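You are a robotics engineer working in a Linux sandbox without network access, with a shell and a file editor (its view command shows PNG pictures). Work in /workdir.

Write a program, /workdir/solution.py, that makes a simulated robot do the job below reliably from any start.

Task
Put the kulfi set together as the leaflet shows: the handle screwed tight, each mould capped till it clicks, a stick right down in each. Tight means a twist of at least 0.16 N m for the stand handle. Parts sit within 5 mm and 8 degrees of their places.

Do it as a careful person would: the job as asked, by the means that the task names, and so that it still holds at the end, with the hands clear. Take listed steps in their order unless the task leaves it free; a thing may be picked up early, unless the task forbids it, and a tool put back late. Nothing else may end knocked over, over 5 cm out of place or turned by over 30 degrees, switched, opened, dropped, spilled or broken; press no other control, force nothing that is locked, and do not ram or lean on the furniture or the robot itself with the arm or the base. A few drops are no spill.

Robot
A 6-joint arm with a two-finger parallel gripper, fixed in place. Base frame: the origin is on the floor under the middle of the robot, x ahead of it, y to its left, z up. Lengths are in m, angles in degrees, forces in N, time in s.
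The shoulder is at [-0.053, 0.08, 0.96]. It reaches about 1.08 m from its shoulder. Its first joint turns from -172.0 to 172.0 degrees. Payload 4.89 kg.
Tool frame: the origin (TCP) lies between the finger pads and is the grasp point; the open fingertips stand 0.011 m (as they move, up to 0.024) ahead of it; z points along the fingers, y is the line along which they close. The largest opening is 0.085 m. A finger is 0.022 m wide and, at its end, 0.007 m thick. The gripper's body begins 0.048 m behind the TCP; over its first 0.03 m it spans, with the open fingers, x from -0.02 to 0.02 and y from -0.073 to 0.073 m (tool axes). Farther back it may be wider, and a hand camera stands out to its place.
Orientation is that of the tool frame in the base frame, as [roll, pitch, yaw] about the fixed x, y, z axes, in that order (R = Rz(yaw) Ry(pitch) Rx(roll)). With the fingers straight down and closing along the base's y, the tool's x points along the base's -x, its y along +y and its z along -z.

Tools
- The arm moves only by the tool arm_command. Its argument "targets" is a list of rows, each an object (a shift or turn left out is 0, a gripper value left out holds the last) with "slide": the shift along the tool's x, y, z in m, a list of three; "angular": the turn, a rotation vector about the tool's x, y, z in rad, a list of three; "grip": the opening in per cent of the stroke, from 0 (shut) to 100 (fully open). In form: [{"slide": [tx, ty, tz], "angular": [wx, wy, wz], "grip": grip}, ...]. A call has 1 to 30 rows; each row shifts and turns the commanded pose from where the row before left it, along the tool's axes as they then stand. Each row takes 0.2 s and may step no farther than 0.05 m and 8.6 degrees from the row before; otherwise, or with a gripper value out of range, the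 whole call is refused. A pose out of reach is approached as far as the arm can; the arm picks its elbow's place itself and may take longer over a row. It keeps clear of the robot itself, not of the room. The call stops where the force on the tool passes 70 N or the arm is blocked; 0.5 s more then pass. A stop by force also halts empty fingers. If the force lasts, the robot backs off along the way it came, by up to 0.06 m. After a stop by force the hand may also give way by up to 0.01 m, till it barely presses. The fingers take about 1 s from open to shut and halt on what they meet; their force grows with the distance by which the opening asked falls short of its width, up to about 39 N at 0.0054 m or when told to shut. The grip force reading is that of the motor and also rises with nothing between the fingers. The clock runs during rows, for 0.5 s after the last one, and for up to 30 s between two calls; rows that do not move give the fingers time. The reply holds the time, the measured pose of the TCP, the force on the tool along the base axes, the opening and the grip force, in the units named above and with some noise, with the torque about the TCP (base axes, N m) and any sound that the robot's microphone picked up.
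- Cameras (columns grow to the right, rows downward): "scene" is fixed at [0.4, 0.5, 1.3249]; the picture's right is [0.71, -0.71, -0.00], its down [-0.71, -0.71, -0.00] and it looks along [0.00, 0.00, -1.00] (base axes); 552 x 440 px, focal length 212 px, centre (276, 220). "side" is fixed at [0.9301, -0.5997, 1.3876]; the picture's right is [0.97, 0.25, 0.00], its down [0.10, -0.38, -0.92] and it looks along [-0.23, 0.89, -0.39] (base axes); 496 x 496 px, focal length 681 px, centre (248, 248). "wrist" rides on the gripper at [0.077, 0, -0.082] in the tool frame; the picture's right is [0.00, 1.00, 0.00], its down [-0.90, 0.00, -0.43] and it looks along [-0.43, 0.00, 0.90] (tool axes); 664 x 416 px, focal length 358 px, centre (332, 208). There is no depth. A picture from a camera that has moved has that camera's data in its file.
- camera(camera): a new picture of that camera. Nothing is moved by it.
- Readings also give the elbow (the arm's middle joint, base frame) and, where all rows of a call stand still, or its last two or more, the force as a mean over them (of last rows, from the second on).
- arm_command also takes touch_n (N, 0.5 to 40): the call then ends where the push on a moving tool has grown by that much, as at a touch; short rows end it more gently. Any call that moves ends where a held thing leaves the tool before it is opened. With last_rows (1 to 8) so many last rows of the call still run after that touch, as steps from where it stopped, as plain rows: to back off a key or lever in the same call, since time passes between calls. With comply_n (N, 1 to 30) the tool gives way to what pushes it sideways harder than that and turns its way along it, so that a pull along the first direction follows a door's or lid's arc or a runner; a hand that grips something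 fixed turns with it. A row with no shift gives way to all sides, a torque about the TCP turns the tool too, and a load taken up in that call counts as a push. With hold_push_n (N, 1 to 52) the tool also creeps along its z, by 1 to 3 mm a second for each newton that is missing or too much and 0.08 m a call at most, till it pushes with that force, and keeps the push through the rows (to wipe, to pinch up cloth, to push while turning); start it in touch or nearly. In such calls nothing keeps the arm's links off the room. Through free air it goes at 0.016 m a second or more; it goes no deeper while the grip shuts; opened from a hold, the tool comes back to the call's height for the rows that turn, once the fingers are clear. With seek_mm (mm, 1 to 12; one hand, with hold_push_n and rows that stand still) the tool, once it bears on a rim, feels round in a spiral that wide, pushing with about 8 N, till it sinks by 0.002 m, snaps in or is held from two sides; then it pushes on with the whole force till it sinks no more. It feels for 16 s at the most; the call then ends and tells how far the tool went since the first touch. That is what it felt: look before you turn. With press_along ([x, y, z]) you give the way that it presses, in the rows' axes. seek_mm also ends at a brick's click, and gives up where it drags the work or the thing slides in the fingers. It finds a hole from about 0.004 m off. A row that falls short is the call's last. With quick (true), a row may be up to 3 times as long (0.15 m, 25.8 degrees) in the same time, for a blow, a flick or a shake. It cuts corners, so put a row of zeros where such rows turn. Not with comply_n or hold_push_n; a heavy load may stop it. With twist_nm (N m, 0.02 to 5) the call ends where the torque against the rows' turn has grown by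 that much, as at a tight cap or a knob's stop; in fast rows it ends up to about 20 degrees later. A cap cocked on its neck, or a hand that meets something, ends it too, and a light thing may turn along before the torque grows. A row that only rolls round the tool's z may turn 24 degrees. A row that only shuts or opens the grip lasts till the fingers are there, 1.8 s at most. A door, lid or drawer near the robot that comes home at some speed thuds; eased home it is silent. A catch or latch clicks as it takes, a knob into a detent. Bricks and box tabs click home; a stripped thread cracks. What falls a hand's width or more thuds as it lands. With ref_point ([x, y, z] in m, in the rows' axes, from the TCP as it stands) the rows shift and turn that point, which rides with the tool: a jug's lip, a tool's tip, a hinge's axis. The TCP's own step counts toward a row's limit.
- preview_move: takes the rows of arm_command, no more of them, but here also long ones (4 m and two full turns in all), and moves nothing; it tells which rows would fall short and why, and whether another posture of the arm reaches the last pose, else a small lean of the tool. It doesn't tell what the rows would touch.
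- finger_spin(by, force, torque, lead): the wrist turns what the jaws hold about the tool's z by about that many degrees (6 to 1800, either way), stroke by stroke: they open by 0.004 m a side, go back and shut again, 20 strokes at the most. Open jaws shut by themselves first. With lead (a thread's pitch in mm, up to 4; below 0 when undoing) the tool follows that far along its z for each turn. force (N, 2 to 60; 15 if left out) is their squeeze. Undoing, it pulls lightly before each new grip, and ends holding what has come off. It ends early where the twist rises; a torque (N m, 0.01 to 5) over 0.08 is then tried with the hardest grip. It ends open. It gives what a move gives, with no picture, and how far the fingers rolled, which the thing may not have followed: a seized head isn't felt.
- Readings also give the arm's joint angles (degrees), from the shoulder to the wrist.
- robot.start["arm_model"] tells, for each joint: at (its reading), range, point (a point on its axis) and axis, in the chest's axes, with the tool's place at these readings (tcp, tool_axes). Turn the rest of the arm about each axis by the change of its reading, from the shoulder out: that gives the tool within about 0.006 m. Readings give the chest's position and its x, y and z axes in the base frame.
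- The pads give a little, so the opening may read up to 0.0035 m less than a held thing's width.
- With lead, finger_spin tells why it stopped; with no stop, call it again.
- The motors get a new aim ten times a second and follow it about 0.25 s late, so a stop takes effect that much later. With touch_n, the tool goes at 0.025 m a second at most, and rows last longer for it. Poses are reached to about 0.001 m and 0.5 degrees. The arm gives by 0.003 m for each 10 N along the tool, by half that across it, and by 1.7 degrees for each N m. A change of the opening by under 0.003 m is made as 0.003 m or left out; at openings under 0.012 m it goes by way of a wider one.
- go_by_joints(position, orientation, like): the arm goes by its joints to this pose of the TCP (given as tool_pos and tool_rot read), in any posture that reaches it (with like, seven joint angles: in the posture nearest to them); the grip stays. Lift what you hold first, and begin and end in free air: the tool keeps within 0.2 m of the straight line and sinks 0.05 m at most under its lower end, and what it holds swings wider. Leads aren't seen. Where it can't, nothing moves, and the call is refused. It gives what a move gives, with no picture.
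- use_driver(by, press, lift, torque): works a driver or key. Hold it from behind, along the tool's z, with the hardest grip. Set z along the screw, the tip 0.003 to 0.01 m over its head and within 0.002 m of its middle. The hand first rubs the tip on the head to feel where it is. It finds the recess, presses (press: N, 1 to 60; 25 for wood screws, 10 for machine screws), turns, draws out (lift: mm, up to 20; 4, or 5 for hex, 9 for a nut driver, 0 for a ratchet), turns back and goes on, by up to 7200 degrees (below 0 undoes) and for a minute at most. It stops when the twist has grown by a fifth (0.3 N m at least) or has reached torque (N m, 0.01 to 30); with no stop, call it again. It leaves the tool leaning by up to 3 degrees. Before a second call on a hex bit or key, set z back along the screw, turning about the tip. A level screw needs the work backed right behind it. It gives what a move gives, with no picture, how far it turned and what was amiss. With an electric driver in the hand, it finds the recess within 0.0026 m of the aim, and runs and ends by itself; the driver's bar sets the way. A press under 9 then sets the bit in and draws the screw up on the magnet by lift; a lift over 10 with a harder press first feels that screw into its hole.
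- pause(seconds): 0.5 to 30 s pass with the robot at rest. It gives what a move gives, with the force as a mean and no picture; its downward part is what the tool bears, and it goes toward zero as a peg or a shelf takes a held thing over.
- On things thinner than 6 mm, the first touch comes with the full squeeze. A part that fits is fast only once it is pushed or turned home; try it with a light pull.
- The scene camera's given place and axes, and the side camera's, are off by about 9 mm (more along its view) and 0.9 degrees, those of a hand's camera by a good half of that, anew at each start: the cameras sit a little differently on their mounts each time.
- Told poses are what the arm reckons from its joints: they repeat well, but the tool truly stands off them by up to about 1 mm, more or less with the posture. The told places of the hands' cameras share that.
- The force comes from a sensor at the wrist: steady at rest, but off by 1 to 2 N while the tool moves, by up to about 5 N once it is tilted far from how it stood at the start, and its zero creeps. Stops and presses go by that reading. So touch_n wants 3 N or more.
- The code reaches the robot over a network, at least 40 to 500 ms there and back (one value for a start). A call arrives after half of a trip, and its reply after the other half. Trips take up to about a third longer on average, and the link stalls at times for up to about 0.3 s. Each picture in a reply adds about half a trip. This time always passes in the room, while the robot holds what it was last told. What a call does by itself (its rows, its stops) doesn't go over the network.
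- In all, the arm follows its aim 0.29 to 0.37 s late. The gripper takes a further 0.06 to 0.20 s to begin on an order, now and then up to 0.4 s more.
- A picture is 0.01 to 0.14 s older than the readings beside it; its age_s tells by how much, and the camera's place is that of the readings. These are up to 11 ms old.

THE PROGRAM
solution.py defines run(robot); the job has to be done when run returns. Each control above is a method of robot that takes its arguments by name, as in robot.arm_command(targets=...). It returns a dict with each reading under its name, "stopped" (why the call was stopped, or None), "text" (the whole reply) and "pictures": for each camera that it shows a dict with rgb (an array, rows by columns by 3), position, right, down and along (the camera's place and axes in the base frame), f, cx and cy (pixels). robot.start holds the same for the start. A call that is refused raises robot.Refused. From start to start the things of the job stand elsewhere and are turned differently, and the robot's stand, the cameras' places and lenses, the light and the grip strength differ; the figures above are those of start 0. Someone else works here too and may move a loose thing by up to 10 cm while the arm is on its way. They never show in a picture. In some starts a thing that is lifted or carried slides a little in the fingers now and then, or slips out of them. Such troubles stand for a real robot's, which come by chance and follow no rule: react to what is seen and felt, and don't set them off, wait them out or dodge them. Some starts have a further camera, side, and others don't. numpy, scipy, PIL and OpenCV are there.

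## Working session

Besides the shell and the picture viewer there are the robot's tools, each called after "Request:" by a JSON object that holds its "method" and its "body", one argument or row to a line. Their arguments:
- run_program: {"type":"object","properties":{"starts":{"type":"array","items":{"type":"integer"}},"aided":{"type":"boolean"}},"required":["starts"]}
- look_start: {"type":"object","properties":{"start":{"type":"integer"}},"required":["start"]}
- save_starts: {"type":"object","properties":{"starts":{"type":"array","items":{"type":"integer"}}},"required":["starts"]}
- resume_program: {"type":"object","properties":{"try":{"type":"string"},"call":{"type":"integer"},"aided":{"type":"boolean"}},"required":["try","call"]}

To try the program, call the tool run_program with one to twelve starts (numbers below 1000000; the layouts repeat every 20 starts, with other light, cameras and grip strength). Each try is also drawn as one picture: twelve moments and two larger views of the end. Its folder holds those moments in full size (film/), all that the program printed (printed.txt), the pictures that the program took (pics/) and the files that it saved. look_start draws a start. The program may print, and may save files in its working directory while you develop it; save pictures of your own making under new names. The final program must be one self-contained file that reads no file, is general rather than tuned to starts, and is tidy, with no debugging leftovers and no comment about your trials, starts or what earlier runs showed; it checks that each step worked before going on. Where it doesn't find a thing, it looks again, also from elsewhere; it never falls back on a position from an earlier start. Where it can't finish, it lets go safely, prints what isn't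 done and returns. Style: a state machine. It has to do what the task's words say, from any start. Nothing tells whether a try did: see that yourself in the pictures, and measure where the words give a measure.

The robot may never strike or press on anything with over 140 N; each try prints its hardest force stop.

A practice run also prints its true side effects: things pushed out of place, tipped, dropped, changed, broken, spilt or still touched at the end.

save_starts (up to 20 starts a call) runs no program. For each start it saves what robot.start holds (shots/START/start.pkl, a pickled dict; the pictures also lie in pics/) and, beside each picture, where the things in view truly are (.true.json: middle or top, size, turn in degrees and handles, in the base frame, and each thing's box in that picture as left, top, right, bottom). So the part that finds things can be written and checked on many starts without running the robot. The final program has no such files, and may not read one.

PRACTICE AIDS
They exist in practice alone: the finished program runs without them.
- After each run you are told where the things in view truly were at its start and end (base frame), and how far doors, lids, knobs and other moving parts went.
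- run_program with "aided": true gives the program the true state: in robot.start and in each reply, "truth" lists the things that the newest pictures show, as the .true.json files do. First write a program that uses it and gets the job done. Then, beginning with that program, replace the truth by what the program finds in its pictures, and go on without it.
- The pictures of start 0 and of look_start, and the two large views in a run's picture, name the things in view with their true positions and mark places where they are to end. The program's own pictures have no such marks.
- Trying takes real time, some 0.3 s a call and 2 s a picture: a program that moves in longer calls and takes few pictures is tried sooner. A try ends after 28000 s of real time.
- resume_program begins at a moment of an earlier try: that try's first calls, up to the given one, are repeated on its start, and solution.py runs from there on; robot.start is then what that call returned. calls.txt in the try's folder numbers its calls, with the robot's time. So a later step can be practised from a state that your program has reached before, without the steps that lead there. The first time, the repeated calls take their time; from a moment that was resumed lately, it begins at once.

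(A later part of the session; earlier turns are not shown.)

View /workdir/v/g0.png

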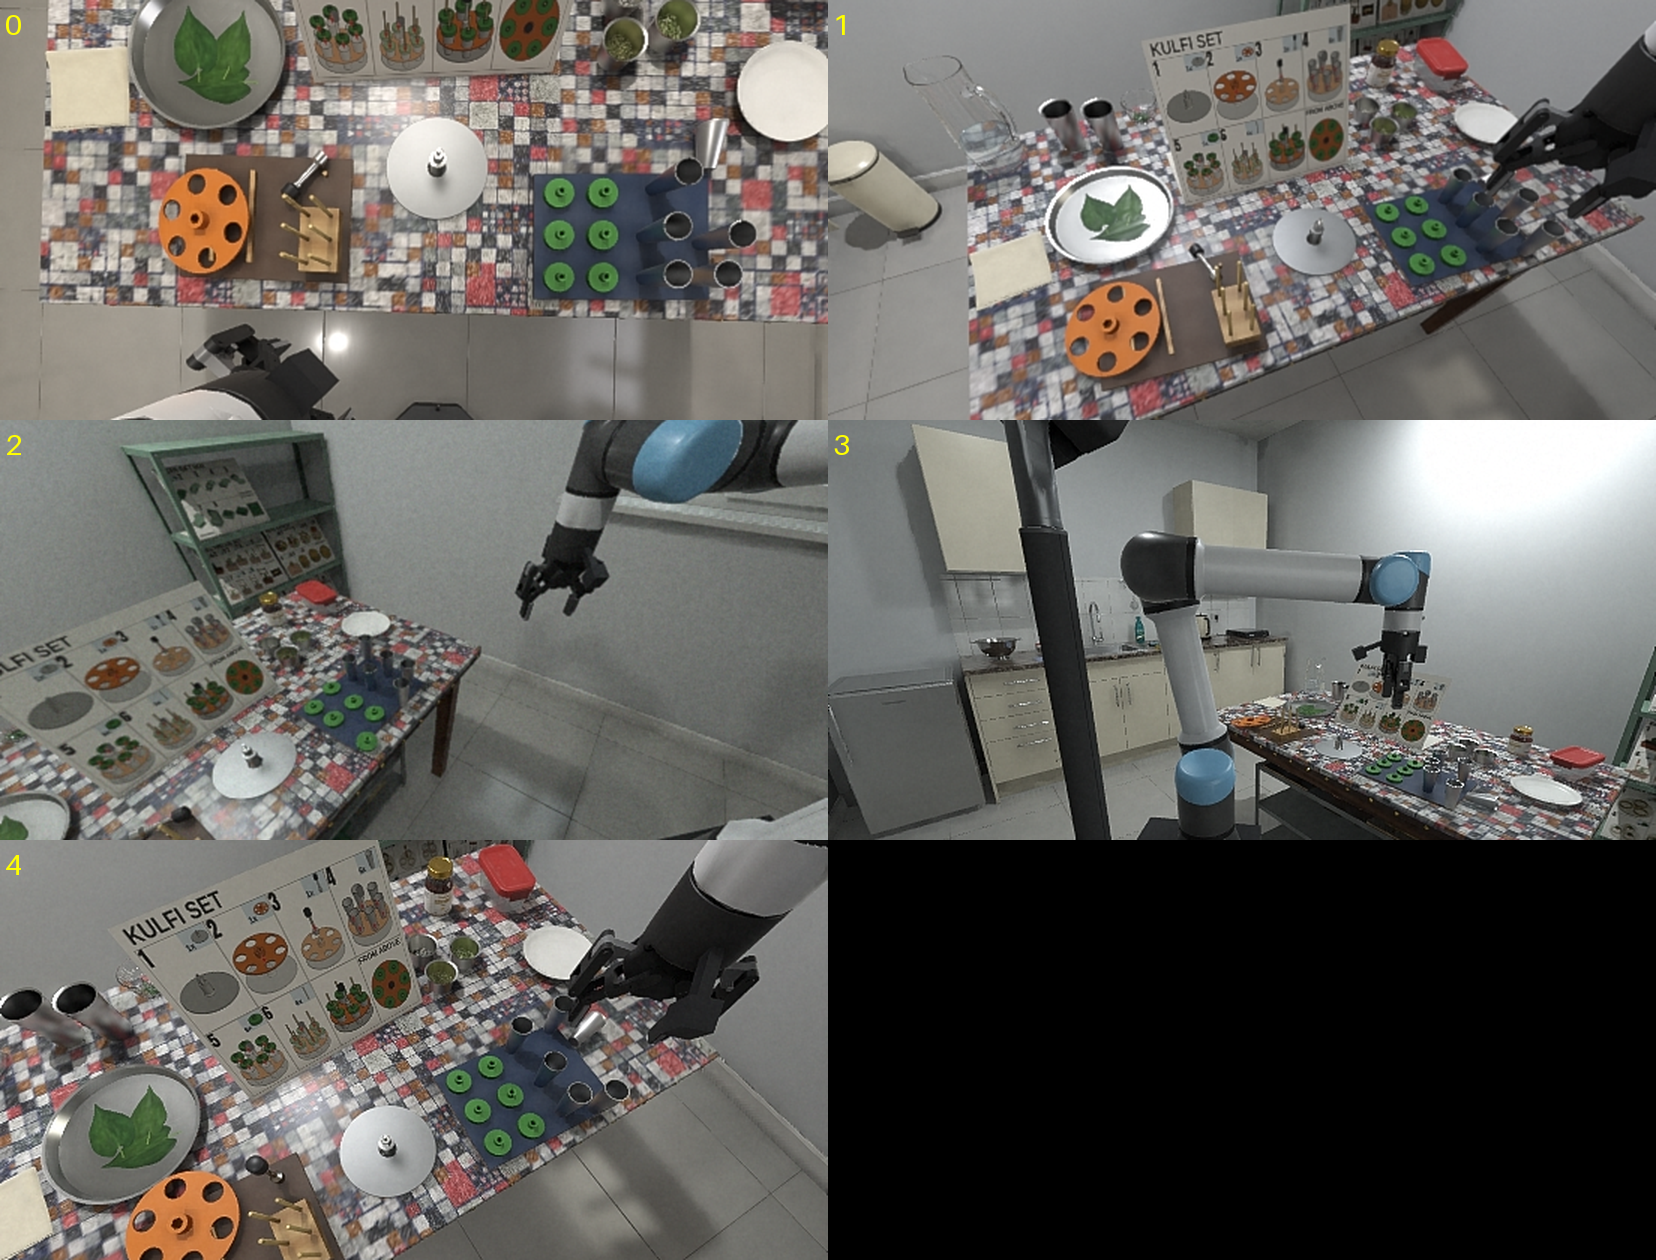

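View /workdir/v/g1.png

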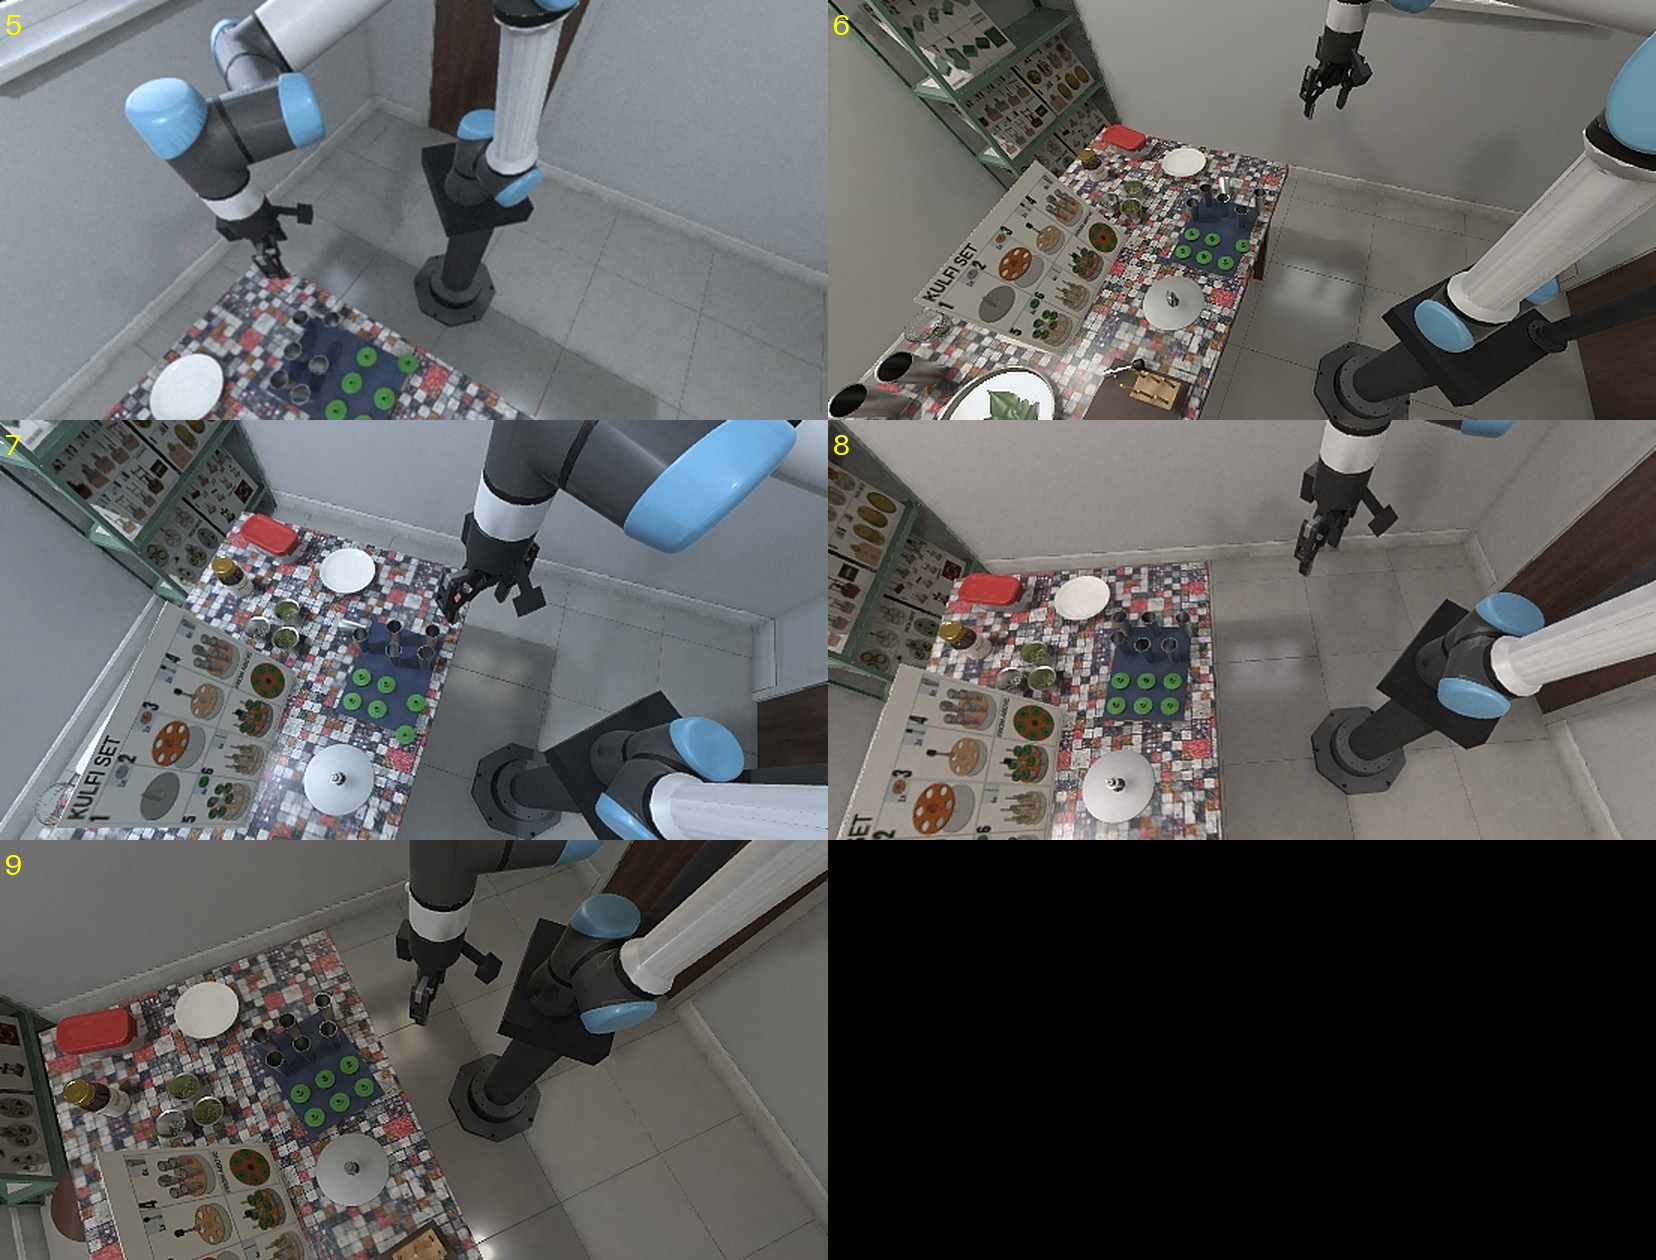

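View /workdir/v/g2.png

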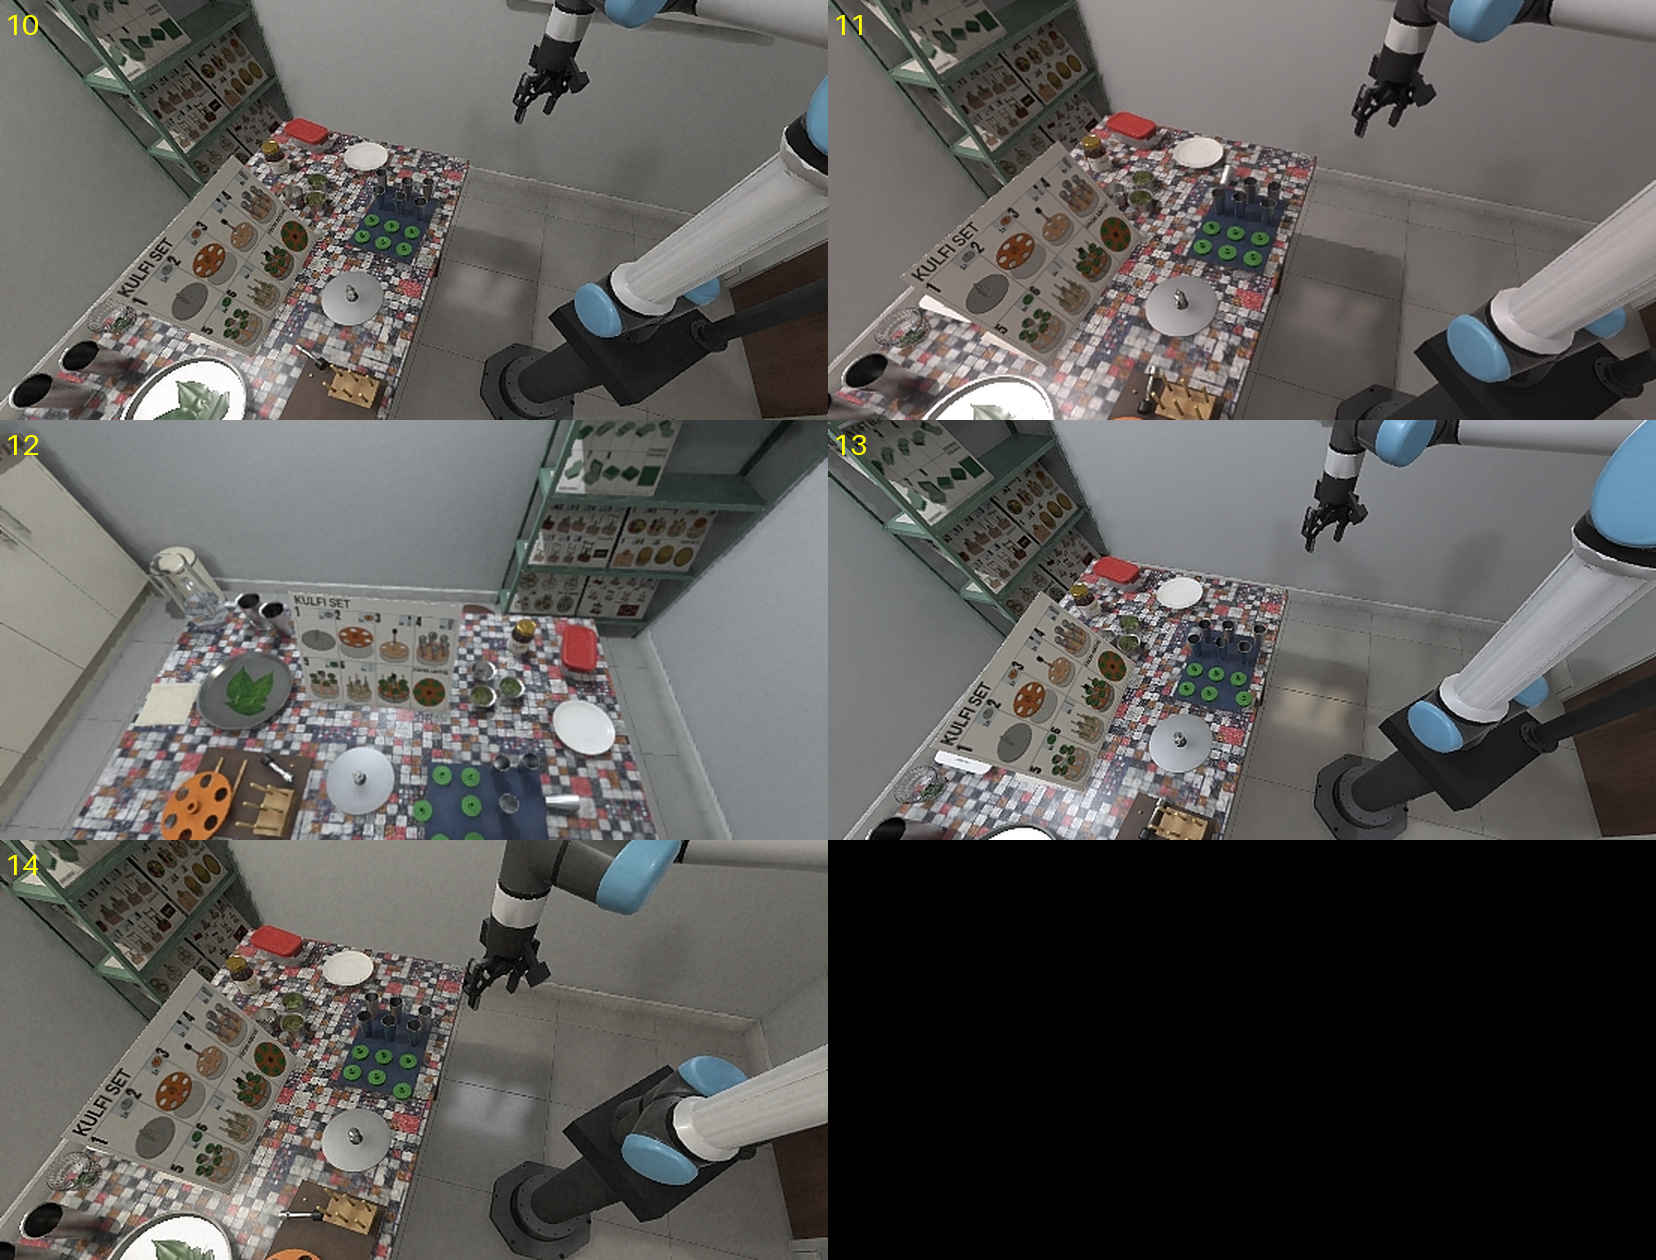

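View /workdir/v/g3.png

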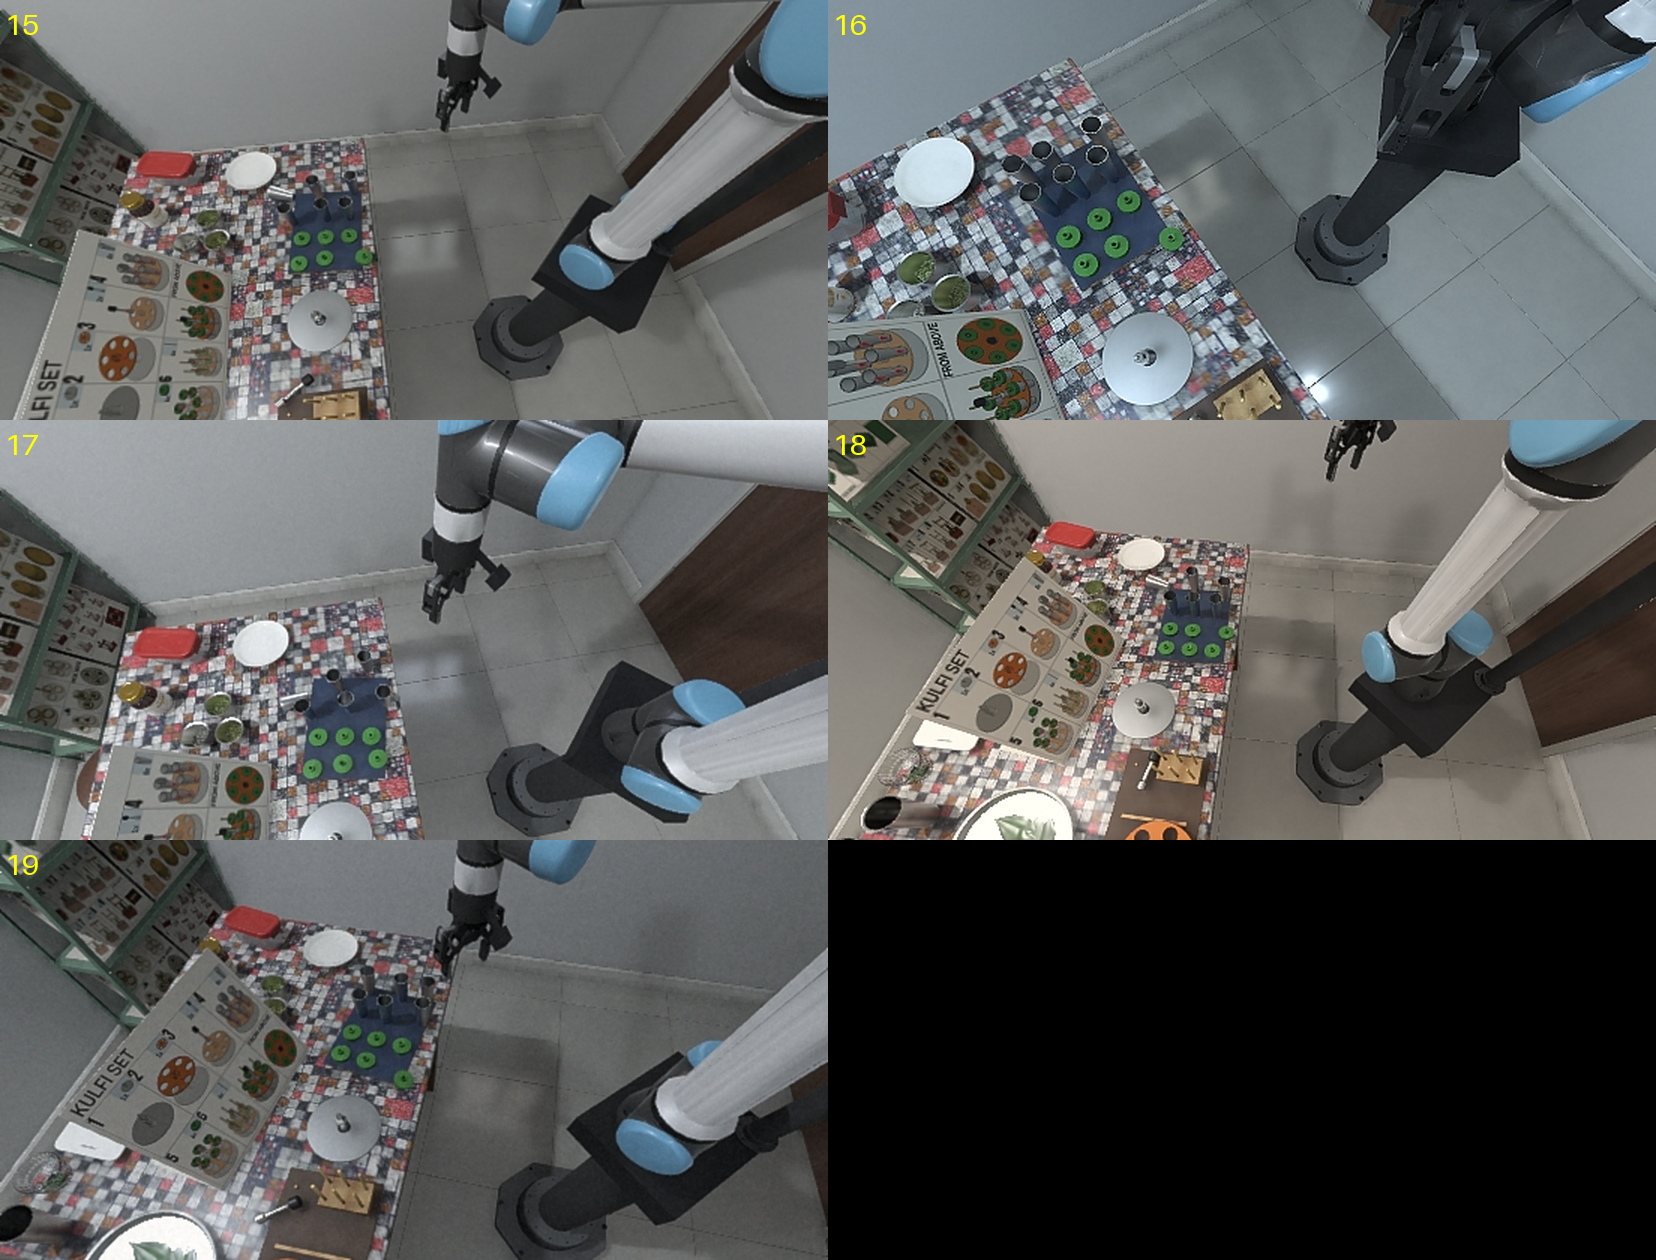

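```bash
cd /workdir; ls; python3 -c "
import cv2, scipy, numpy; print(cv2.__version__, scipy.__version__, numpy.__version__)"; pip list 2>/dev/null | head -50; free -g; which gcc g++ cc
python3 -c "
import json,pickle
import numpy as np
for s in range(20):
    T=json.load(open(f'shots/{s}/pics/000_scene.true.json'))['things']
    print(s,'moulds',[t['centre'] for t in T if t['name']=='kulfi mould'])
    print(s,'sticks',[t['centre'][:2] for t in T if t['name']=='bamboo stick'])
    d=pickle.load(open(f'shots/{s}/start.pkl','rb'))
    print('   side',d['pictures']['side']['position'], 'wrist', np.array(d['pictures']['wrist']['position'])-d['tool_pos'], d['pictures']['wrist']['along'])
"
```

```text
pics
shots
start0
v
4.12.0 1.16.1 2.3.5
               total        used        free      shared  buff/cache   available
Mem:               3           0           3           0           0           3
Swap:              0           0           0
0 moulds [[0.706, 0.271, 0.805], [0.756, 0.323, 0.805], [0.824, 0.371, 0.805], [0.759, 0.22, 0.805], [0.816, 0.249, 0.805], [0.935, 0.358, 0.776]]
0 sticks [[0.305, 0.684], [0.334, 0.712], [0.363, 0.74], [0.332, 0.657], [0.361, 0.685], [0.389, 0.712]]
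   side [ 0.9301 -0.5997  1.3876] wrist [-0.0767 -0.0002  0.0815] [ 4.292e-01 -8.000e-04 -9.032e-01]
1 moulds [[0.626, 0.346, 0.805], [0.681, 0.393, 0.805], [0.736, 0.439, 0.805], [0.656, 0.264, 0.805], [0.73, 0.31, 0.805], [0.85, 0.338, 0.776]]
1 sticks [[0.23, 0.75], [0.261, 0.775], [0.293, 0.8], [0.254, 0.72], [0.285, 0.745], [0.316, 0.77]]
   side [ 0.8933 -0.2116  1.242 ] wrist [-0.0772 -0.0006  0.0816] [ 0.4311  0.0015 -0.9023]
2 moulds [[0.614, 0.416, 0.805], [0.689, 0.49, 0.805], [0.74, 0.54, 0.805], [0.689, 0.386, 0.805], [0.74, 0.437, 0.805], [0.832, 0.49, 0.805]]
2 sticks [[0.221, 0.808], [0.25, 0.835], [0.279, 0.862], [0.246, 0.78], [0.276, 0.807], [0.305, 0.835]]
   side [-0.8885  1.1255  1.2835] wrist [-0.0767  0.0002  0.0814] [ 4.311e-01  3.000e-04 -9.022e-01]
3 moulds [[0.644, 0.408, 0.805], [0.666, 0.472, 0.805], [0.715, 0.54, 0.805], [0.676, 0.326, 0.805], [0.776, 0.363, 0.776], [0.769, 0.478, 0.805]]
3 sticks [[0.17, 0.781], [0.199, 0.808], [0.229, 0.834], [0.195, 0.753], [0.225, 0.779], [0.254, 0.806]]
   side [ 0.8934 -0.1923  1.1021] wrist [-0.0773 -0.0003  0.0813] [ 4.300e-01 -9.000e-04 -9.028e-01]
4 moulds [[0.544, 0.287, 0.805], [0.598, 0.335, 0.805], [0.661, 0.404, 0.805], [0.567, 0.225, 0.805], [0.741, 0.26, 0.777], [0.732, 0.332, 0.805]]
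4 sticks [[0.154, 0.669], [0.183, 0.696], [0.212, 0.724], [0.18, 0.641], [0.209, 0.669], [0.238, 0.696]]
   side [ 0.7213 -0.3166  1.1907] wrist [-0.0767 -0.0009  0.0818] [ 0.4296  0.0026 -0.9031]
5 moulds [[0.537, 0.37, 0.805], [0.58, 0.474, 0.805], [0.626, 0.529, 0.805], [0.612, 0.348, 0.805], [0.636, 0.427, 0.805], [0.67, 0.486, 0.805]]
5 sticks [[0.099, 0.779], [0.127, 0.808], [0.156, 0.836], [0.126, 0.752], [0.154, 0.781], [0.183, 0.809]]
   side [-0.6359  0.8273  1.2735] wrist [-0.0766  0.0002  0.0815] [ 0.4313  0.002  -0.9022]
6 moulds [[0.639, 0.35, 0.805], [0.713, 0.381, 0.805], [0.74, 0.478, 0.805], [0.678, 0.263, 0.805], [0.816, 0.329, 0.777], [0.78, 0.411, 0.805]]
6 sticks [[0.212, 0.767], [0.24, 0.795], [0.268, 0.824], [0.239, 0.74], [0.267, 0.768], [0.295, 0.797]]
   side [ 0.655  -0.6009  1.4533] wrist [-0.0772  0.0006  0.0819] [ 4.303e-01  6.000e-04 -9.028e-01]
7 moulds [[0.525, 0.306, 0.805], [0.571, 0.377, 0.805], [0.652, 0.436, 0.805], [0.574, 0.26, 0.805], [0.632, 0.345, 0.805], [0.723, 0.435, 0.777]]
7 sticks [[0.132, 0.726], [0.156, 0.759], [0.179, 0.791], [0.163, 0.704], [0.187, 0.736], [0.21, 0.769]]
   side [-0.6172  0.4998  1.2287] wrist [-0.0774 -0.0003  0.0819] [ 0.429   0.003  -0.9034]
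8 moulds [[0.651, 0.444, 0.805], [0.706, 0.49, 0.805], [0.773, 0.517, 0.805], [0.683, 0.36, 0.805], [0.756, 0.419, 0.805], [0.819, 0.469, 0.805]]
8 sticks [[0.246, 0.824], [0.27, 0.857], [0.293, 0.889], [0.277, 0.802], [0.301, 0.834], [0.324, 0.867]]
   side [ 0.8202 -0.1486  1.1685] wrist [-0.0779 -0.0003  0.0813] [ 4.315e-01  4.000e-04 -9.021e-01]
9 moulds [[0.558, 0.338, 0.805], [0.601, 0.397, 0.805], [0.643, 0.455, 0.805], [0.602, 0.273, 0.805], [0.661, 0.353, 0.805], [0.703, 0.411, 0.805]]
9 sticks [[0.13, 0.731], [0.153, 0.763], [0.177, 0.795], [0.16, 0.709], [0.184, 0.741], [0.208, 0.773]]
   side [-1.0289  0.7567  1.2033] wrist [-7.63e-02  1.00e-04  8.17e-02] [ 4.302e-01 -2.000e-04 -9.027e-01]
10 moulds [[0.652, 0.299, 0.805], [0.705, 0.347, 0.805], [0.759, 0.395, 0.805], [0.721, 0.232, 0.805], [0.755, 0.292, 0.805], [0.83, 0.352, 0.805]]
10 sticks [[0.185, 0.694], [0.213, 0.722], [0.241, 0.751], [0.212, 0.667], [0.24, 0.696], [0.268, 0.724]]
   side [-0.5817  0.7573  1.2469] wrist [-0.0769 -0.0002  0.0815] [ 4.339e-01 -7.000e-04 -9.010e-01]
11 moulds [[0.669, 0.251, 0.805], [0.728, 0.31, 0.805], [0.768, 0.355, 0.805], [0.722, 0.2, 0.805], [0.772, 0.252, 0.805], [0.895, 0.271, 0.776]]
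11 sticks [[0.234, 0.646], [0.261, 0.674], [0.289, 0.703], [0.261, 0.619], [0.289, 0.648], [0.316, 0.677]]
   side [-0.7578  0.8481  1.2288] wrist [-0.0766  0.0002  0.0817] [ 4.308e-01 -1.000e-04 -9.025e-01]
12 moulds [[0.581, 0.362, 0.805], [0.641, 0.448, 0.805], [0.703, 0.522, 0.805], [0.683, 0.275, 0.776], [0.765, 0.36, 0.776], [0.759, 0.478, 0.805]]
12 sticks [[0.177, 0.79], [0.206, 0.817], [0.236, 0.844], [0.203, 0.762], [0.232, 0.789], [0.261, 0.816]]
   side [-0.5101  1.0015  1.2815] wrist [-0.0774  0.0005  0.0817] [ 0.4311 -0.0016 -0.9023]
13 moulds [[0.555, 0.362, 0.805], [0.606, 0.412, 0.805], [0.66, 0.478, 0.805], [0.59, 0.285, 0.805], [0.658, 0.36, 0.805], [0.698, 0.422, 0.805]]
13 sticks [[0.151, 0.735], [0.181, 0.761], [0.211, 0.787], [0.175, 0.706], [0.206, 0.732], [0.236, 0.759]]
   side [-0.524  0.914  1.344] wrist [-0.0766  0.0008  0.0816] [ 0.4295 -0.0013 -0.903 ]
14 moulds [[0.604, 0.338, 0.805], [0.654, 0.39, 0.805], [0.704, 0.442, 0.805], [0.635, 0.284, 0.805], [0.707, 0.339, 0.805], [0.757, 0.391, 0.805]]
14 sticks [[0.198, 0.706], [0.228, 0.732], [0.257, 0.759], [0.223, 0.677], [0.253, 0.704], [0.283, 0.731]]
   side [-0.8021  0.9525  1.3333] wrist [-0.0771 -0.0003  0.0814] [ 4.295e-01 -6.000e-04 -9.031e-01]
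15 moulds [[0.733, 0.308, 0.805], [0.787, 0.356, 0.805], [0.859, 0.433, 0.805], [0.79, 0.222, 0.805], [0.871, 0.306, 0.805], [0.968, 0.377, 0.776]]
15 sticks [[0.33, 0.734], [0.358, 0.762], [0.387, 0.79], [0.356, 0.707], [0.385, 0.735], [0.413, 0.763]]
   side [-0.389   1.0679  1.1182] wrist [-0.0775 -0.0004  0.0816] [ 4.308e-01 -8.000e-04 -9.024e-01]
16 moulds [[0.749, 0.312, 0.805], [0.801, 0.363, 0.805], [0.852, 0.413, 0.805], [0.779, 0.248, 0.805], [0.858, 0.321, 0.805], [0.904, 0.36, 0.805]]
16 sticks [[0.337, 0.707], [0.367, 0.734], [0.396, 0.761], [0.363, 0.679], [0.392, 0.706], [0.422, 0.734]]
   side [ 0.8688 -0.2288  1.2066] wrist [-0.0772  0.0002  0.082 ] [ 0.4298 -0.0024 -0.9029]
17 moulds [[0.656, 0.276, 0.805], [0.725, 0.348, 0.805], [0.804, 0.428, 0.805], [0.771, 0.216, 0.797], [0.797, 0.314, 0.805], [0.872, 0.418, 0.776]]
17 sticks [[0.301, 0.674], [0.329, 0.702], [0.357, 0.731], [0.328, 0.647], [0.356, 0.676], [0.384, 0.704]]
   side [-0.2455  1.0495  1.2688] wrist [-0.0771  0.0005  0.0817] [ 4.276e-01 -7.000e-04 -9.040e-01]
18 moulds [[0.623, 0.286, 0.805], [0.672, 0.339, 0.805], [0.721, 0.392, 0.805], [0.665, 0.221, 0.805], [0.767, 0.277, 0.805], [0.86, 0.364, 0.776]]
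18 sticks [[0.222, 0.66], [0.25, 0.687], [0.279, 0.715], [0.248, 0.632], [0.277, 0.66], [0.306, 0.687]]
   side [ 0.7695 -0.4088  1.3817] wrist [-0.0768  0.0004  0.0816] [ 0.4298  0.0016 -0.9029]
19 moulds [[0.616, 0.259, 0.805], [0.678, 0.337, 0.805], [0.734, 0.382, 0.805], [0.673, 0.206, 0.805], [0.723, 0.257, 0.805], [0.797, 0.322, 0.805]]
19 sticks [[0.249, 0.648], [0.277, 0.677], [0.304, 0.707], [0.277, 0.622], [0.305, 0.651], [0.332, 0.68]]
   side [-0.7956  0.926   1.2429] wrist [-0.0765 -0.0002  0.0818] [ 4.299e-01  3.000e-04 -9.028e-01]which: no gcc in (/usr/local/sbin:/usr/local/bin:/usr/sbin:/usr/bin:/sbin:/bin)
which: no g++ in (/usr/local/sbin:/usr/local/bin:/usr/sbin:/usr/bin:/sbin:/bin)
which: no cc in (/usr/local/sbin:/usr/local/bin:/usr/sbin:/usr/bin:/sbin:/bin)
```

```bash
mkdir -p /workdir/dev && cd /workdir/dev && cat > base0.py <<'EOF'
import numpy as np, time, os, pickle
from scipy.spatial.transform import Rotation as Rot

def rpy2R(r): return Rot.from_euler('xyz', r, degrees=True).as_matrix()
def unit(v):
    v=np.asarray(v,float); return v/np.linalg.norm(v)
def frame(z, xhint):
    z=unit(z); x=unit(np.asarray(xhint,float)-z*np.dot(xhint,z)); return np.column_stack([x,np.cross(z,x),z])

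class Arm:
    def __init__(s, robot):
        s.r=robot; s.last=robot.start; s.grip=100.; s.n=0
        s.sync()
    def sync(s):
        s.p=np.array(s.last['tool_pos'],float); s.R=rpy2R(s.last['tool_rot'])
    def rows(s,p,R,step=0.045,ang=8.0):
        d=np.asarray(p)-s.p; w=Rot.from_matrix(s.R.T@R).as_rotvec()
        n=max(1,int(np.ceil(max(np.linalg.norm(d)/step,np.degrees(np.linalg.norm(w))/ang))))
        out=[];Rc=s.R.copy()
        for i in range(n):
            out.append(dict(slide=(Rc.T@d/n).tolist(),angular=(w/n).tolist(),grip=s.grip))
            Rc=Rc@Rot.from_rotvec(w/n).as_matrix()
        return out
    def move(s,p,R=None,step=0.045,ang=8.0,tail=1,**kw):
        R=s.R if R is None else R
        rows=s.rows(p,R,step,ang)+[dict(grip=s.grip)]*tail
        for i in range(0,len(rows),30):
            t=time.time()
            s.last=s.r.arm_command(targets=rows[i:i+30],**kw)
            if s.last['stopped']: break
        s.sync()
        print('move',np.round(p,4),'err',np.round((s.p-p)*1000,1),round(np.degrees(Rot.from_matrix(s.R.T@R).magnitude()),2),s.last['stopped'],'F',s.last['wrist_force'],'t',s.last['time'],'q',s.last['joint angles'],list(s.last.get('pictures',{})),round(time.time()-t,2))
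        return s.last
    def setgrip(s,g,n=1):
        s.grip=float(g); s.last=s.r.arm_command(targets=[dict(grip=s.grip)]*n); s.sync()
        print('grip',g,s.last['finger_gap'],s.last['grasp_force'],s.last['wrist_force'],s.last['stopped'],s.last['time'])
        return s.last
    def pic(s,name,cam='wrist'):
        t=time.time()
        r=s.r.camera(camera=cam)
        pickle.dump(dict(r),open(f'{name}.pkl','wb'))
        print('pic',name,round(time.time()-t,2))
        return r
CAM=np.array([0.077,0,-0.082]); AL=unit([-0.43,0,0.903])
def lookpose(target,dist,zdir,xhint):
    R=frame(zdir,xhint); c=np.asarray(target)-R@AL*dist
    return c-R@CAM,R
EOF
cat > e1.py <<'EOF'
def run(robot):
    print(os.getcwd(), os.listdir('.'), os.path.exists('/workdir/dev'))
    print([m for m in dir(robot) if not m.startswith('_')])
    print(robot.start.keys())
    T=robot.start['truth']
    print(T)
    a=Arm(robot)
    r=a.move(a.p+[0,0,0.05]); print(r['text']); print(r.keys())
    r=a.pic('t0'); print(r['text']); print(r.keys()); print(r.get('truth'))
    def rad(p): return unit([p[0]-0.06,p[1],0])
    for name,tg in [('stand',[0.582,0.657,0.80]),('handle',[0.403,0.8,0.781]),('plate',[0.22,0.87,0.784]),('caps',[0.65,0.40,0.78]),('moulds',[0.8,0.3,0.8])]:
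        u=rad(tg)
        p,R=lookpose(tg,0.33,[0,0,-1],-u)
        a.move([*p[:2],max(p[2],1.0)],R); a.pic(name+'_far')
        if name in('stand','plate','caps'):
            p,R=lookpose(tg,0.17,[0,0,-1],-u)
            a.move(p,R); a.pic(name+'_near')
            a.move([*p[:2],1.0],R)
    r=robot.preview_move(targets=[dict(slide=[-0.5,0,0])]); print(r)
EOF
cat base0.py e1.py > ../solution.py
```

```text
(no output)
```

Request:
{"method": "run_program", "body": {
  "starts": [0],
  "aided": true
}}

```text
start 0: the program ran to its end; ended at 25 s after 22 calls; force stops 0; side effects: none; picture: runs/002_start0/film.png
truly, at the start (base frame, m): kulfi stand middle [0.582, 0.657, 0.796], turned 31.0 degrees; mould plate middle [0.22, 0.87, 0.784], turned 56.0 degrees; kulfi mould middle [0.706, 0.271, 0.805], turned -44.0 degrees; bamboo stick middle [0.305, 0.684, 0.83], turned -46.0 degrees; kulfi mould middle [0.756, 0.323, 0.805], turned -44.0 degrees; bamboo stick middle [0.334, 0.712, 0.83], turned -46.0 degrees; kulfi mould middle [0.824, 0.371, 0.805], turned -160.0 degrees; bamboo stick middle [0.363, 0.74, 0.83], turned -46.0 degrees; kulfi mould middle [0.759, 0.22, 0.805], turned -44.0 degrees; bamboo stick middle [0.332, 0.657, 0.83], turned -46.0 degrees; kulfi mould middle [0.816, 0.249, 0.805], turned 42.0 degrees; bamboo stick middle [0.361, 0.685, 0.83], turned -46.0 degrees; kulfi mould middle [0.935, 0.358, 0.776], turned 139.0 degrees; bamboo stick middle [0.389, 0.712, 0.83], turned -46.0 degrees; stand handle middle [0.403, 0.8, 0.781], turned 5.0 degrees; mould cap middle [0.599, 0.374, 0.779], turned -44.0 degrees
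truly, at the end (base frame, m): kulfi stand middle [0.582, 0.657, 0.796], turned 31.0 degrees; mould plate middle [0.22, 0.87, 0.784], turned 56.0 degrees; kulfi mould middle [0.706, 0.271, 0.805], turned -44.0 degrees; bamboo stick middle [0.305, 0.684, 0.83], turned -46.0 degrees; kulfi mould middle [0.756, 0.323, 0.805], turned -44.0 degrees; bamboo stick middle [0.334, 0.712, 0.83], turned -46.0 degrees; kulfi mould middle [0.824, 0.371, 0.805], turned -160.0 degrees; bamboo stick middle [0.363, 0.74, 0.83], turned -46.0 degrees; kulfi mould middle [0.759, 0.22, 0.805], turned -44.0 degrees; bamboo stick middle [0.332, 0.657, 0.83], turned -46.0 degrees; kulfi mould middle [0.816, 0.249, 0.805], turned 42.0 degrees; bamboo stick middle [0.361, 0.685, 0.83], turned -46.0 degrees; kulfi mould middle [0.935, 0.358, 0.776], turned 139.0 degrees; bamboo stick middle [0.389, 0.712, 0.83], turned -46.0 degrees; stand handle middle [0.403, 0.8, 0.781], turned 5.0 degrees; mould cap middle [0.599, 0.374, 0.779], turned -44.0 degrees
t pose from here)', 'would fall short': 'row 1 (row 1: joint 3 at its end (1 is at the shoulder); short by 0.361 m and 0.0 degrees; no clear posture reaches the last pose from here)', 'truth': [{'name': 'kulfi stand', 'centre': [0.582, 0.657, 0.796], 'size': [0.18, 0.18, 0.073], 'yaw': 31.0, 'tilt': 0, 'foot_top_z': [0.76, 0.833]}, {'name': 'mould plate', 'centre': [0.22, 0.87, 0.784], 'size': [0.182, 0.179, 0.018], 'yaw': 56.0, 'tilt': 10, 'foot_top_z': [0.757, 0.811]}, {'name': 'kulfi mould', 'centre': [0.706, 0.271, 0.805], 'size': [0.042, 0.042, 0.075], 'yaw': -44.0, 'tilt': 0, 'foot_top_z': [0.768, 0.843]}, {'name': 'bamboo stick', 'centre': [0.305, 0.684, 0.83], 'size': [0.007, 0.007, 0.125], 'yaw': -46.0, 'tilt': 0, 'foot_top_z': [0.768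, 0.893]}, {'name': 'kulfi mould', 'centre': [0.756, 0.323, 0.805], 'size': [0.042, 0.042, 0.075], 'yaw': -44.0, 'tilt': 0, 'foot_top_z': [0.768, 0.843]}, {'name': 'bamboo stick', 'centre': [0.334, 0.712, 0.83], 'size': [0.007, 0.007, 0.125], 'yaw': -46.0, 'tilt': 0, 'foot_top_z': [0.768, 0.893]}, {'name': 'kulfi mould', 'centre': [0.824, 0.371, 0.805], 'size': [0.042, 0.042, 0.075], 'yaw': -160.0, 'tilt': 0, 'foot_top_z': [0.768, 0.843]}, {'name': 'bamboo stick', 'centre': [0.363, 0.74, 0.83], 'size': [0.007, 0.007, 0.125], 'yaw': -46.0, 'tilt': 0, 'foot_top_z': [0.768, 0.893]}, {'name': 'kulfi mould', 'centre': [0.759, 0.22, 0.805], 'size': [0.042, 0.042, 0.075], 'yaw': -44.0, 'tilt': 0, 'foot_top_z': [0.768, 0.843]}, {'name': 'bamboo stick', 'centre': [0.332, 0.657, 0.83], 'size': [0.007, 0.007, 0.125], 'yaw': -46.0, 'tilt': 0, 'foot_top_z': [0.768, 0.893]}, {'name': 'kulfi mould', 'centre': [0.816, 0.249, 0.805], 'size': [0.042, 0.042, 0.075], 'yaw': 42.0, 'tilt': 0, 'foot_top_z': [0.768, 0.843]}, {'name': 'bamboo stick', 'centre': [0.361, 0.685, 0.83], 'size': [0.007, 0.007, 0.125], 'yaw': -46.0, 'tilt': 0, 'foot_top_z': [0.768, 0.893]}, {'name': 'kulfi mould', 'centre': [0.935, 0.358, 0.776], 'size': [0.042, 0.042, 0.075], 'yaw': 139.0, 'tilt': 84, 'foot_top_z': [0.743, 0.81]}, {'name': 'bamboo stick', 'centre': [0.389, 0.712, 0.83], 'size': [0.007, 0.007, 0.125], 'yaw': -46.0, 'tilt': 0, 'foot_top_z': [0.768, 0.893]}, {'name': 'stand handle', 'centre': [0.403, 0.8, 0.781], 'size': [0.028, 0.028, 0.1], 'yaw': 5.0, 'tilt': 88, 'foot_top_z': [0.765, 0.797]}, {'name': 'mould cap', 'centre': [0.599, 0.374, 0.779], 'size': [0.049, 0.049, 0.022], 'yaw': -44.0, 'tilt': 0, 'foot_top_z': [0.768, 0.79]}], 'pictures': {}}
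```

```bash
cd /workdir; ls -R runs | head -70; cut -c1-400 runs/002_start0/printed.txt; cat runs/002_start0/calls.txt
```

```text
runs:
002_start0

runs/002_start0:
calls.txt
caps_far.pkl
caps_near.pkl
film
film.png
handle_far.pkl
moulds_far.pkl
pics
plate_far.pkl
plate_near.pkl
printed.txt
solution.py
stand_far.pkl
stand_near.pkl
t0.pkl

runs/002_start0/film:
00_0s.png
01_0s.png
02_6s.png
03_6s.png
04_11s.png
05_11s.png
06_19s.png
07_19s.png
08_25s.png
09_25s.png
10_25s.png
11_25s.png

runs/002_start0/pics:
000_scene.json
000_scene.png
000_side.json
000_side.png
000_wrist.json
000_wrist.png
002_wrist.json
002_wrist.png
004_wrist.json
004_wrist.png
007_wrist.json
007_wrist.png
010_wrist.json
010_wrist.png
013_wrist.json
013_wrist.png
015_wrist.json
015_wrist.png
019_wrist.json
019_wrist.png
021_wrist.json
021_wrist.png
025_wrist.json
025_wrist.png
/workdir/runs/002_start0 ['.link', 'solution.py', 'printed.txt', 'pics'] True
['Refused', 'start']
dict_keys(['stopped', 'text', 'time', 'tool_pos', 'tool_rot', 'wrist_force', 'moment', 'finger_gap', 'grasp_force', 'joint angles', 'elbow', 'chest position', 'chest axes', 'truth', 'pictures', 'arm_model'])
[{'name': 'kulfi stand', 'centre': [0.582, 0.657, 0.796], 'size': [0.18, 0.18, 0.073], 'yaw': 31.0, 'tilt': 0, 'foot_top_z': [0.76, 0.833]}, {'name': 'mould plate', 'centre': [0.22, 0.87, 0.784], 'size': [0.182, 0.179, 0.018], 'yaw': 56.0, 'tilt': 10, 'foot_top_z': [0.757, 0.811]}, {'name': 'kulfi mould', 'centre': [0.706, 0.271, 0.805], 'size': [0.042, 0.042, 0.075], 'yaw': -44.0, 'tilt': 0, 'foo
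move [0.2657 0.5211 1.0676] err [ 0.1 -0.2 -0.3] 0.0 None F [-0.2, 0.4, -0.2] t 1.3 q [54.6, 7.9, 0.0, 92.6, 100.5, 90.0, 54.7] [] 0.63
time: 1.3
tool_pos: [0.2658, 0.5209, 1.0673]
tool_rot: [180.0, 0.0, 179.9]
wrist_force: [-0.2, 0.4, -0.2]
moment: [-0.05, -0.02, -0.01]
finger_gap: 0.0851
grasp_force: 0.0
joint angles: [54.6, 7.9, 0.0, 92.6, 100.5, 90.0, 54.7]
elbow: [0.088, 0.052, 1.3812]
joints allow a turn about the tool's z of: [120.0, -230.0]
chest position: [0.0, -0.0001, 0.9601]
chest axes: [[1.0, 0.0, 0.0], [0.0, 1.0, 0.0], [0.0, 0.0, 1.0]]
dict_keys(['stopped', 'text', 'time', 'tool_pos', 'tool_rot', 'wrist_force', 'moment', 'finger_gap', 'grasp_force', 'joint angles', 'elbow', "joints allow a turn about the tool's z of", 'chest position', 'chest axes', 'truth', 'pictures'])
pic t0 0.48
taken
dict_keys(['stopped', 'text', 'taken', 'truth', 'pictures'])
[{'name': 'kulfi stand', 'centre': [0.582, 0.657, 0.796], 'size': [0.18, 0.18, 0.073], 'yaw': 31.0, 'tilt': 0, 'foot_top_z': [0.76, 0.833]}, {'name': 'mould plate', 'centre': [0.22, 0.87, 0.784], 'size': [0.182, 0.179, 0.018], 'yaw': 56.0, 'tilt': 10, 'foot_top_z': [0.757, 0.811]}, {'name': 'kulfi mould', 'centre': [0.706, 0.271, 0.805], 'size': [0.042, 0.042, 0.075], 'yaw': -44.0, 'tilt': 0, 'foo
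move [0.5416 0.6062 1.0159] err [-0.1  0.6  0.2] 0.28 None F [-0.3, -0.4, -0.2] t 3.8 q [41.5, 39.9, 0.0, 54.1, 93.8, 89.8, -10.0] [] 1.07
pic stand_far 0.51
move [0.5844 0.6601 0.8715] err [0.1 0.1 0.2] 0.33 None F [0.2, -0.4, 0.0] t 5.7 q [42.5, 55.5, 0.0, 47.4, 102.9, 90.3, -9.0] [] 0.82
pic stand_near 0.52
move [0.5844 0.6601 1.    ] err [ 0.5 -0.1  0.8] 0.49 None F [0.3, 0.2, 0.0] t 7.3 q [42.3, 53.2, 0.0, 32.8, 86.2, 89.8, -9.6] [] 0.7
move [0.3774 0.7404 1.    ] err [-0.3  0.3 -0.2] 0.43 None F [0.1, -0.3, 0.0] t 9.3 q [57.2, 45.7, 0.0, 46.5, 91.8, 90.0, -9.3] [] 0.88
pic handle_far 0.51
move [0.2083 0.8062 1.    ] err [-0.5 -1.  -0.7] 0.23 None F [0.0, 0.0, 0.3] t 11.4 q [70.2, 47.7, 0.0, 43.0, 90.9, 90.0, -9.6] [] 1.03
pic plate_far 0.62
move [0.2207 0.8738 0.8555] err [ 0.4  0.1 -0.1] 0.23 None F [0.2, -0.2, 0.7] t 13.3 q [70.9, 65.8, 0.0, 29.6, 95.6, 89.9, -8.8] [] 0.8
pic plate_near 0.45
move [0.2207 0.8738 1.    ] err [ -0.   -0.5 -30.2] 0.31 None F [0.0, -0.3, 0.0] t 15.0 q [70.9, 70.4, 0.0, 3.4, 74.0, 90.2, -8.7] [] 0.75
move [0.5963 0.3636 1.    ] err [-1.  -1.6 -0.1] 0.34 None F [-0.2, 0.8, 0.1] t 19.0 q [22.0, 21.6, 0.0, 85.1, 106.6, 89.7, -11.9] [] 1.88
pic caps_far 0.59
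move [0.6532 0.4022 0.8515] err [-0.8  0.3  0. ] 0.34 None F [-0.1, -0.1, 0.7] t 20.9 q [23.5, 38.7, 0.0, 81.6, 120.3, 90.3, -10.5] [] 0.89
pic caps_near 0.46
move [0.6532 0.4022 1.    ] err [ 0.6 -0.1 -0.1] 0.34 None F [-0.6, 0.0, -0.1] t 22.8 q [23.4, 31.4, 0.0, 70.6, 101.9, 90.3, -10.6] [] 0.85
move [0.7399 0.2756 1.0159] err [ 0.3 -0.5 -0.5] 0.38 None F [-0.8, -0.2, 0.1] t 24.5 q [11.4, 33.4, 0.0, 65.1, 98.3, 89.7, -10.9] [] 0.82
pic moulds_far 0.58
{'stopped': None, 'text': 'would fall short: row 1 (row 1: joint 3 at its end (1 is at the shoulder); short by 0.361 m and 0.0 degrees; no clear posture reaches the last pose from here)', 'would fall short': 'row 1 (row 1: joint 3 at its end (1 is at the shoulder); short by 0.361 m and 0.0 degrees; no clear posture reaches the last pose from here)', 'truth': [{'name': 'kulfi stand', 'centre': [0.5
1 1.3 s arm_command
2 1.4 s camera
3 3.8 s arm_command
4 3.9 s camera
5 5.7 s arm_command
6 5.8 s camera
7 7.3 s arm_command
8 9.3 s arm_command
9 9.4 s camera
10 11.4 s arm_command
11 11.5 s camera
12 13.3 s arm_command
13 13.4 s camera
14 15.0 s arm_command
15 19.0 s arm_command
16 19.1 s camera
17 20.9 s arm_command
18 21.0 s camera
19 22.8 s arm_command
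20 24.5 s arm_command
21 24.7 s camera
22 24.9 s preview_move
```

```bash
cd /workdir; cat > dev/mont.py <<'EOF'
import sys,pickle,numpy as np
from PIL import Image, ImageDraw
def load(f):
    if f.endswith('.pkl'):
        d=pickle.load(open(f,'rb')); return Image.fromarray(list(d['pictures'].values())[0]['rgb'])
    return Image.open(f).convert('RGB')
if __name__=='__main__':
    out=sys.argv[1]; cols=int(sys.argv[2]); sc=float(sys.argv[3]); fs=sys.argv[4:]
    ims=[load(f) for f in fs]; ims=[i.resize((int(i.width*sc),int(i.height*sc)),Image.LANCZOS) for i in ims]
    w=max(i.width for i in ims); h=max(i.height for i in ims)
    W=Image.new('RGB',(w*cols,h*((len(ims)+cols-1)//cols)))
    for k,(i,f) in enumerate(zip(ims,fs)):
        ImageDraw.Draw(i).text((3,3),f.split('/')[-1],fill=(255,255,0),font_size=16); W.paste(i,((k%cols)*w,(k//cols)*h))
    W.save(out)
EOF
cd runs/002_start0; python3 ../../dev/mont.py ../../v/a.png 2 1.2 stand_far.pkl stand_near.pkl handle_far.pkl plate_far.pkl plate_near.pkl caps_near.pkl caps_far.pkl moulds_far.pkl
```

```text
(no output)
```

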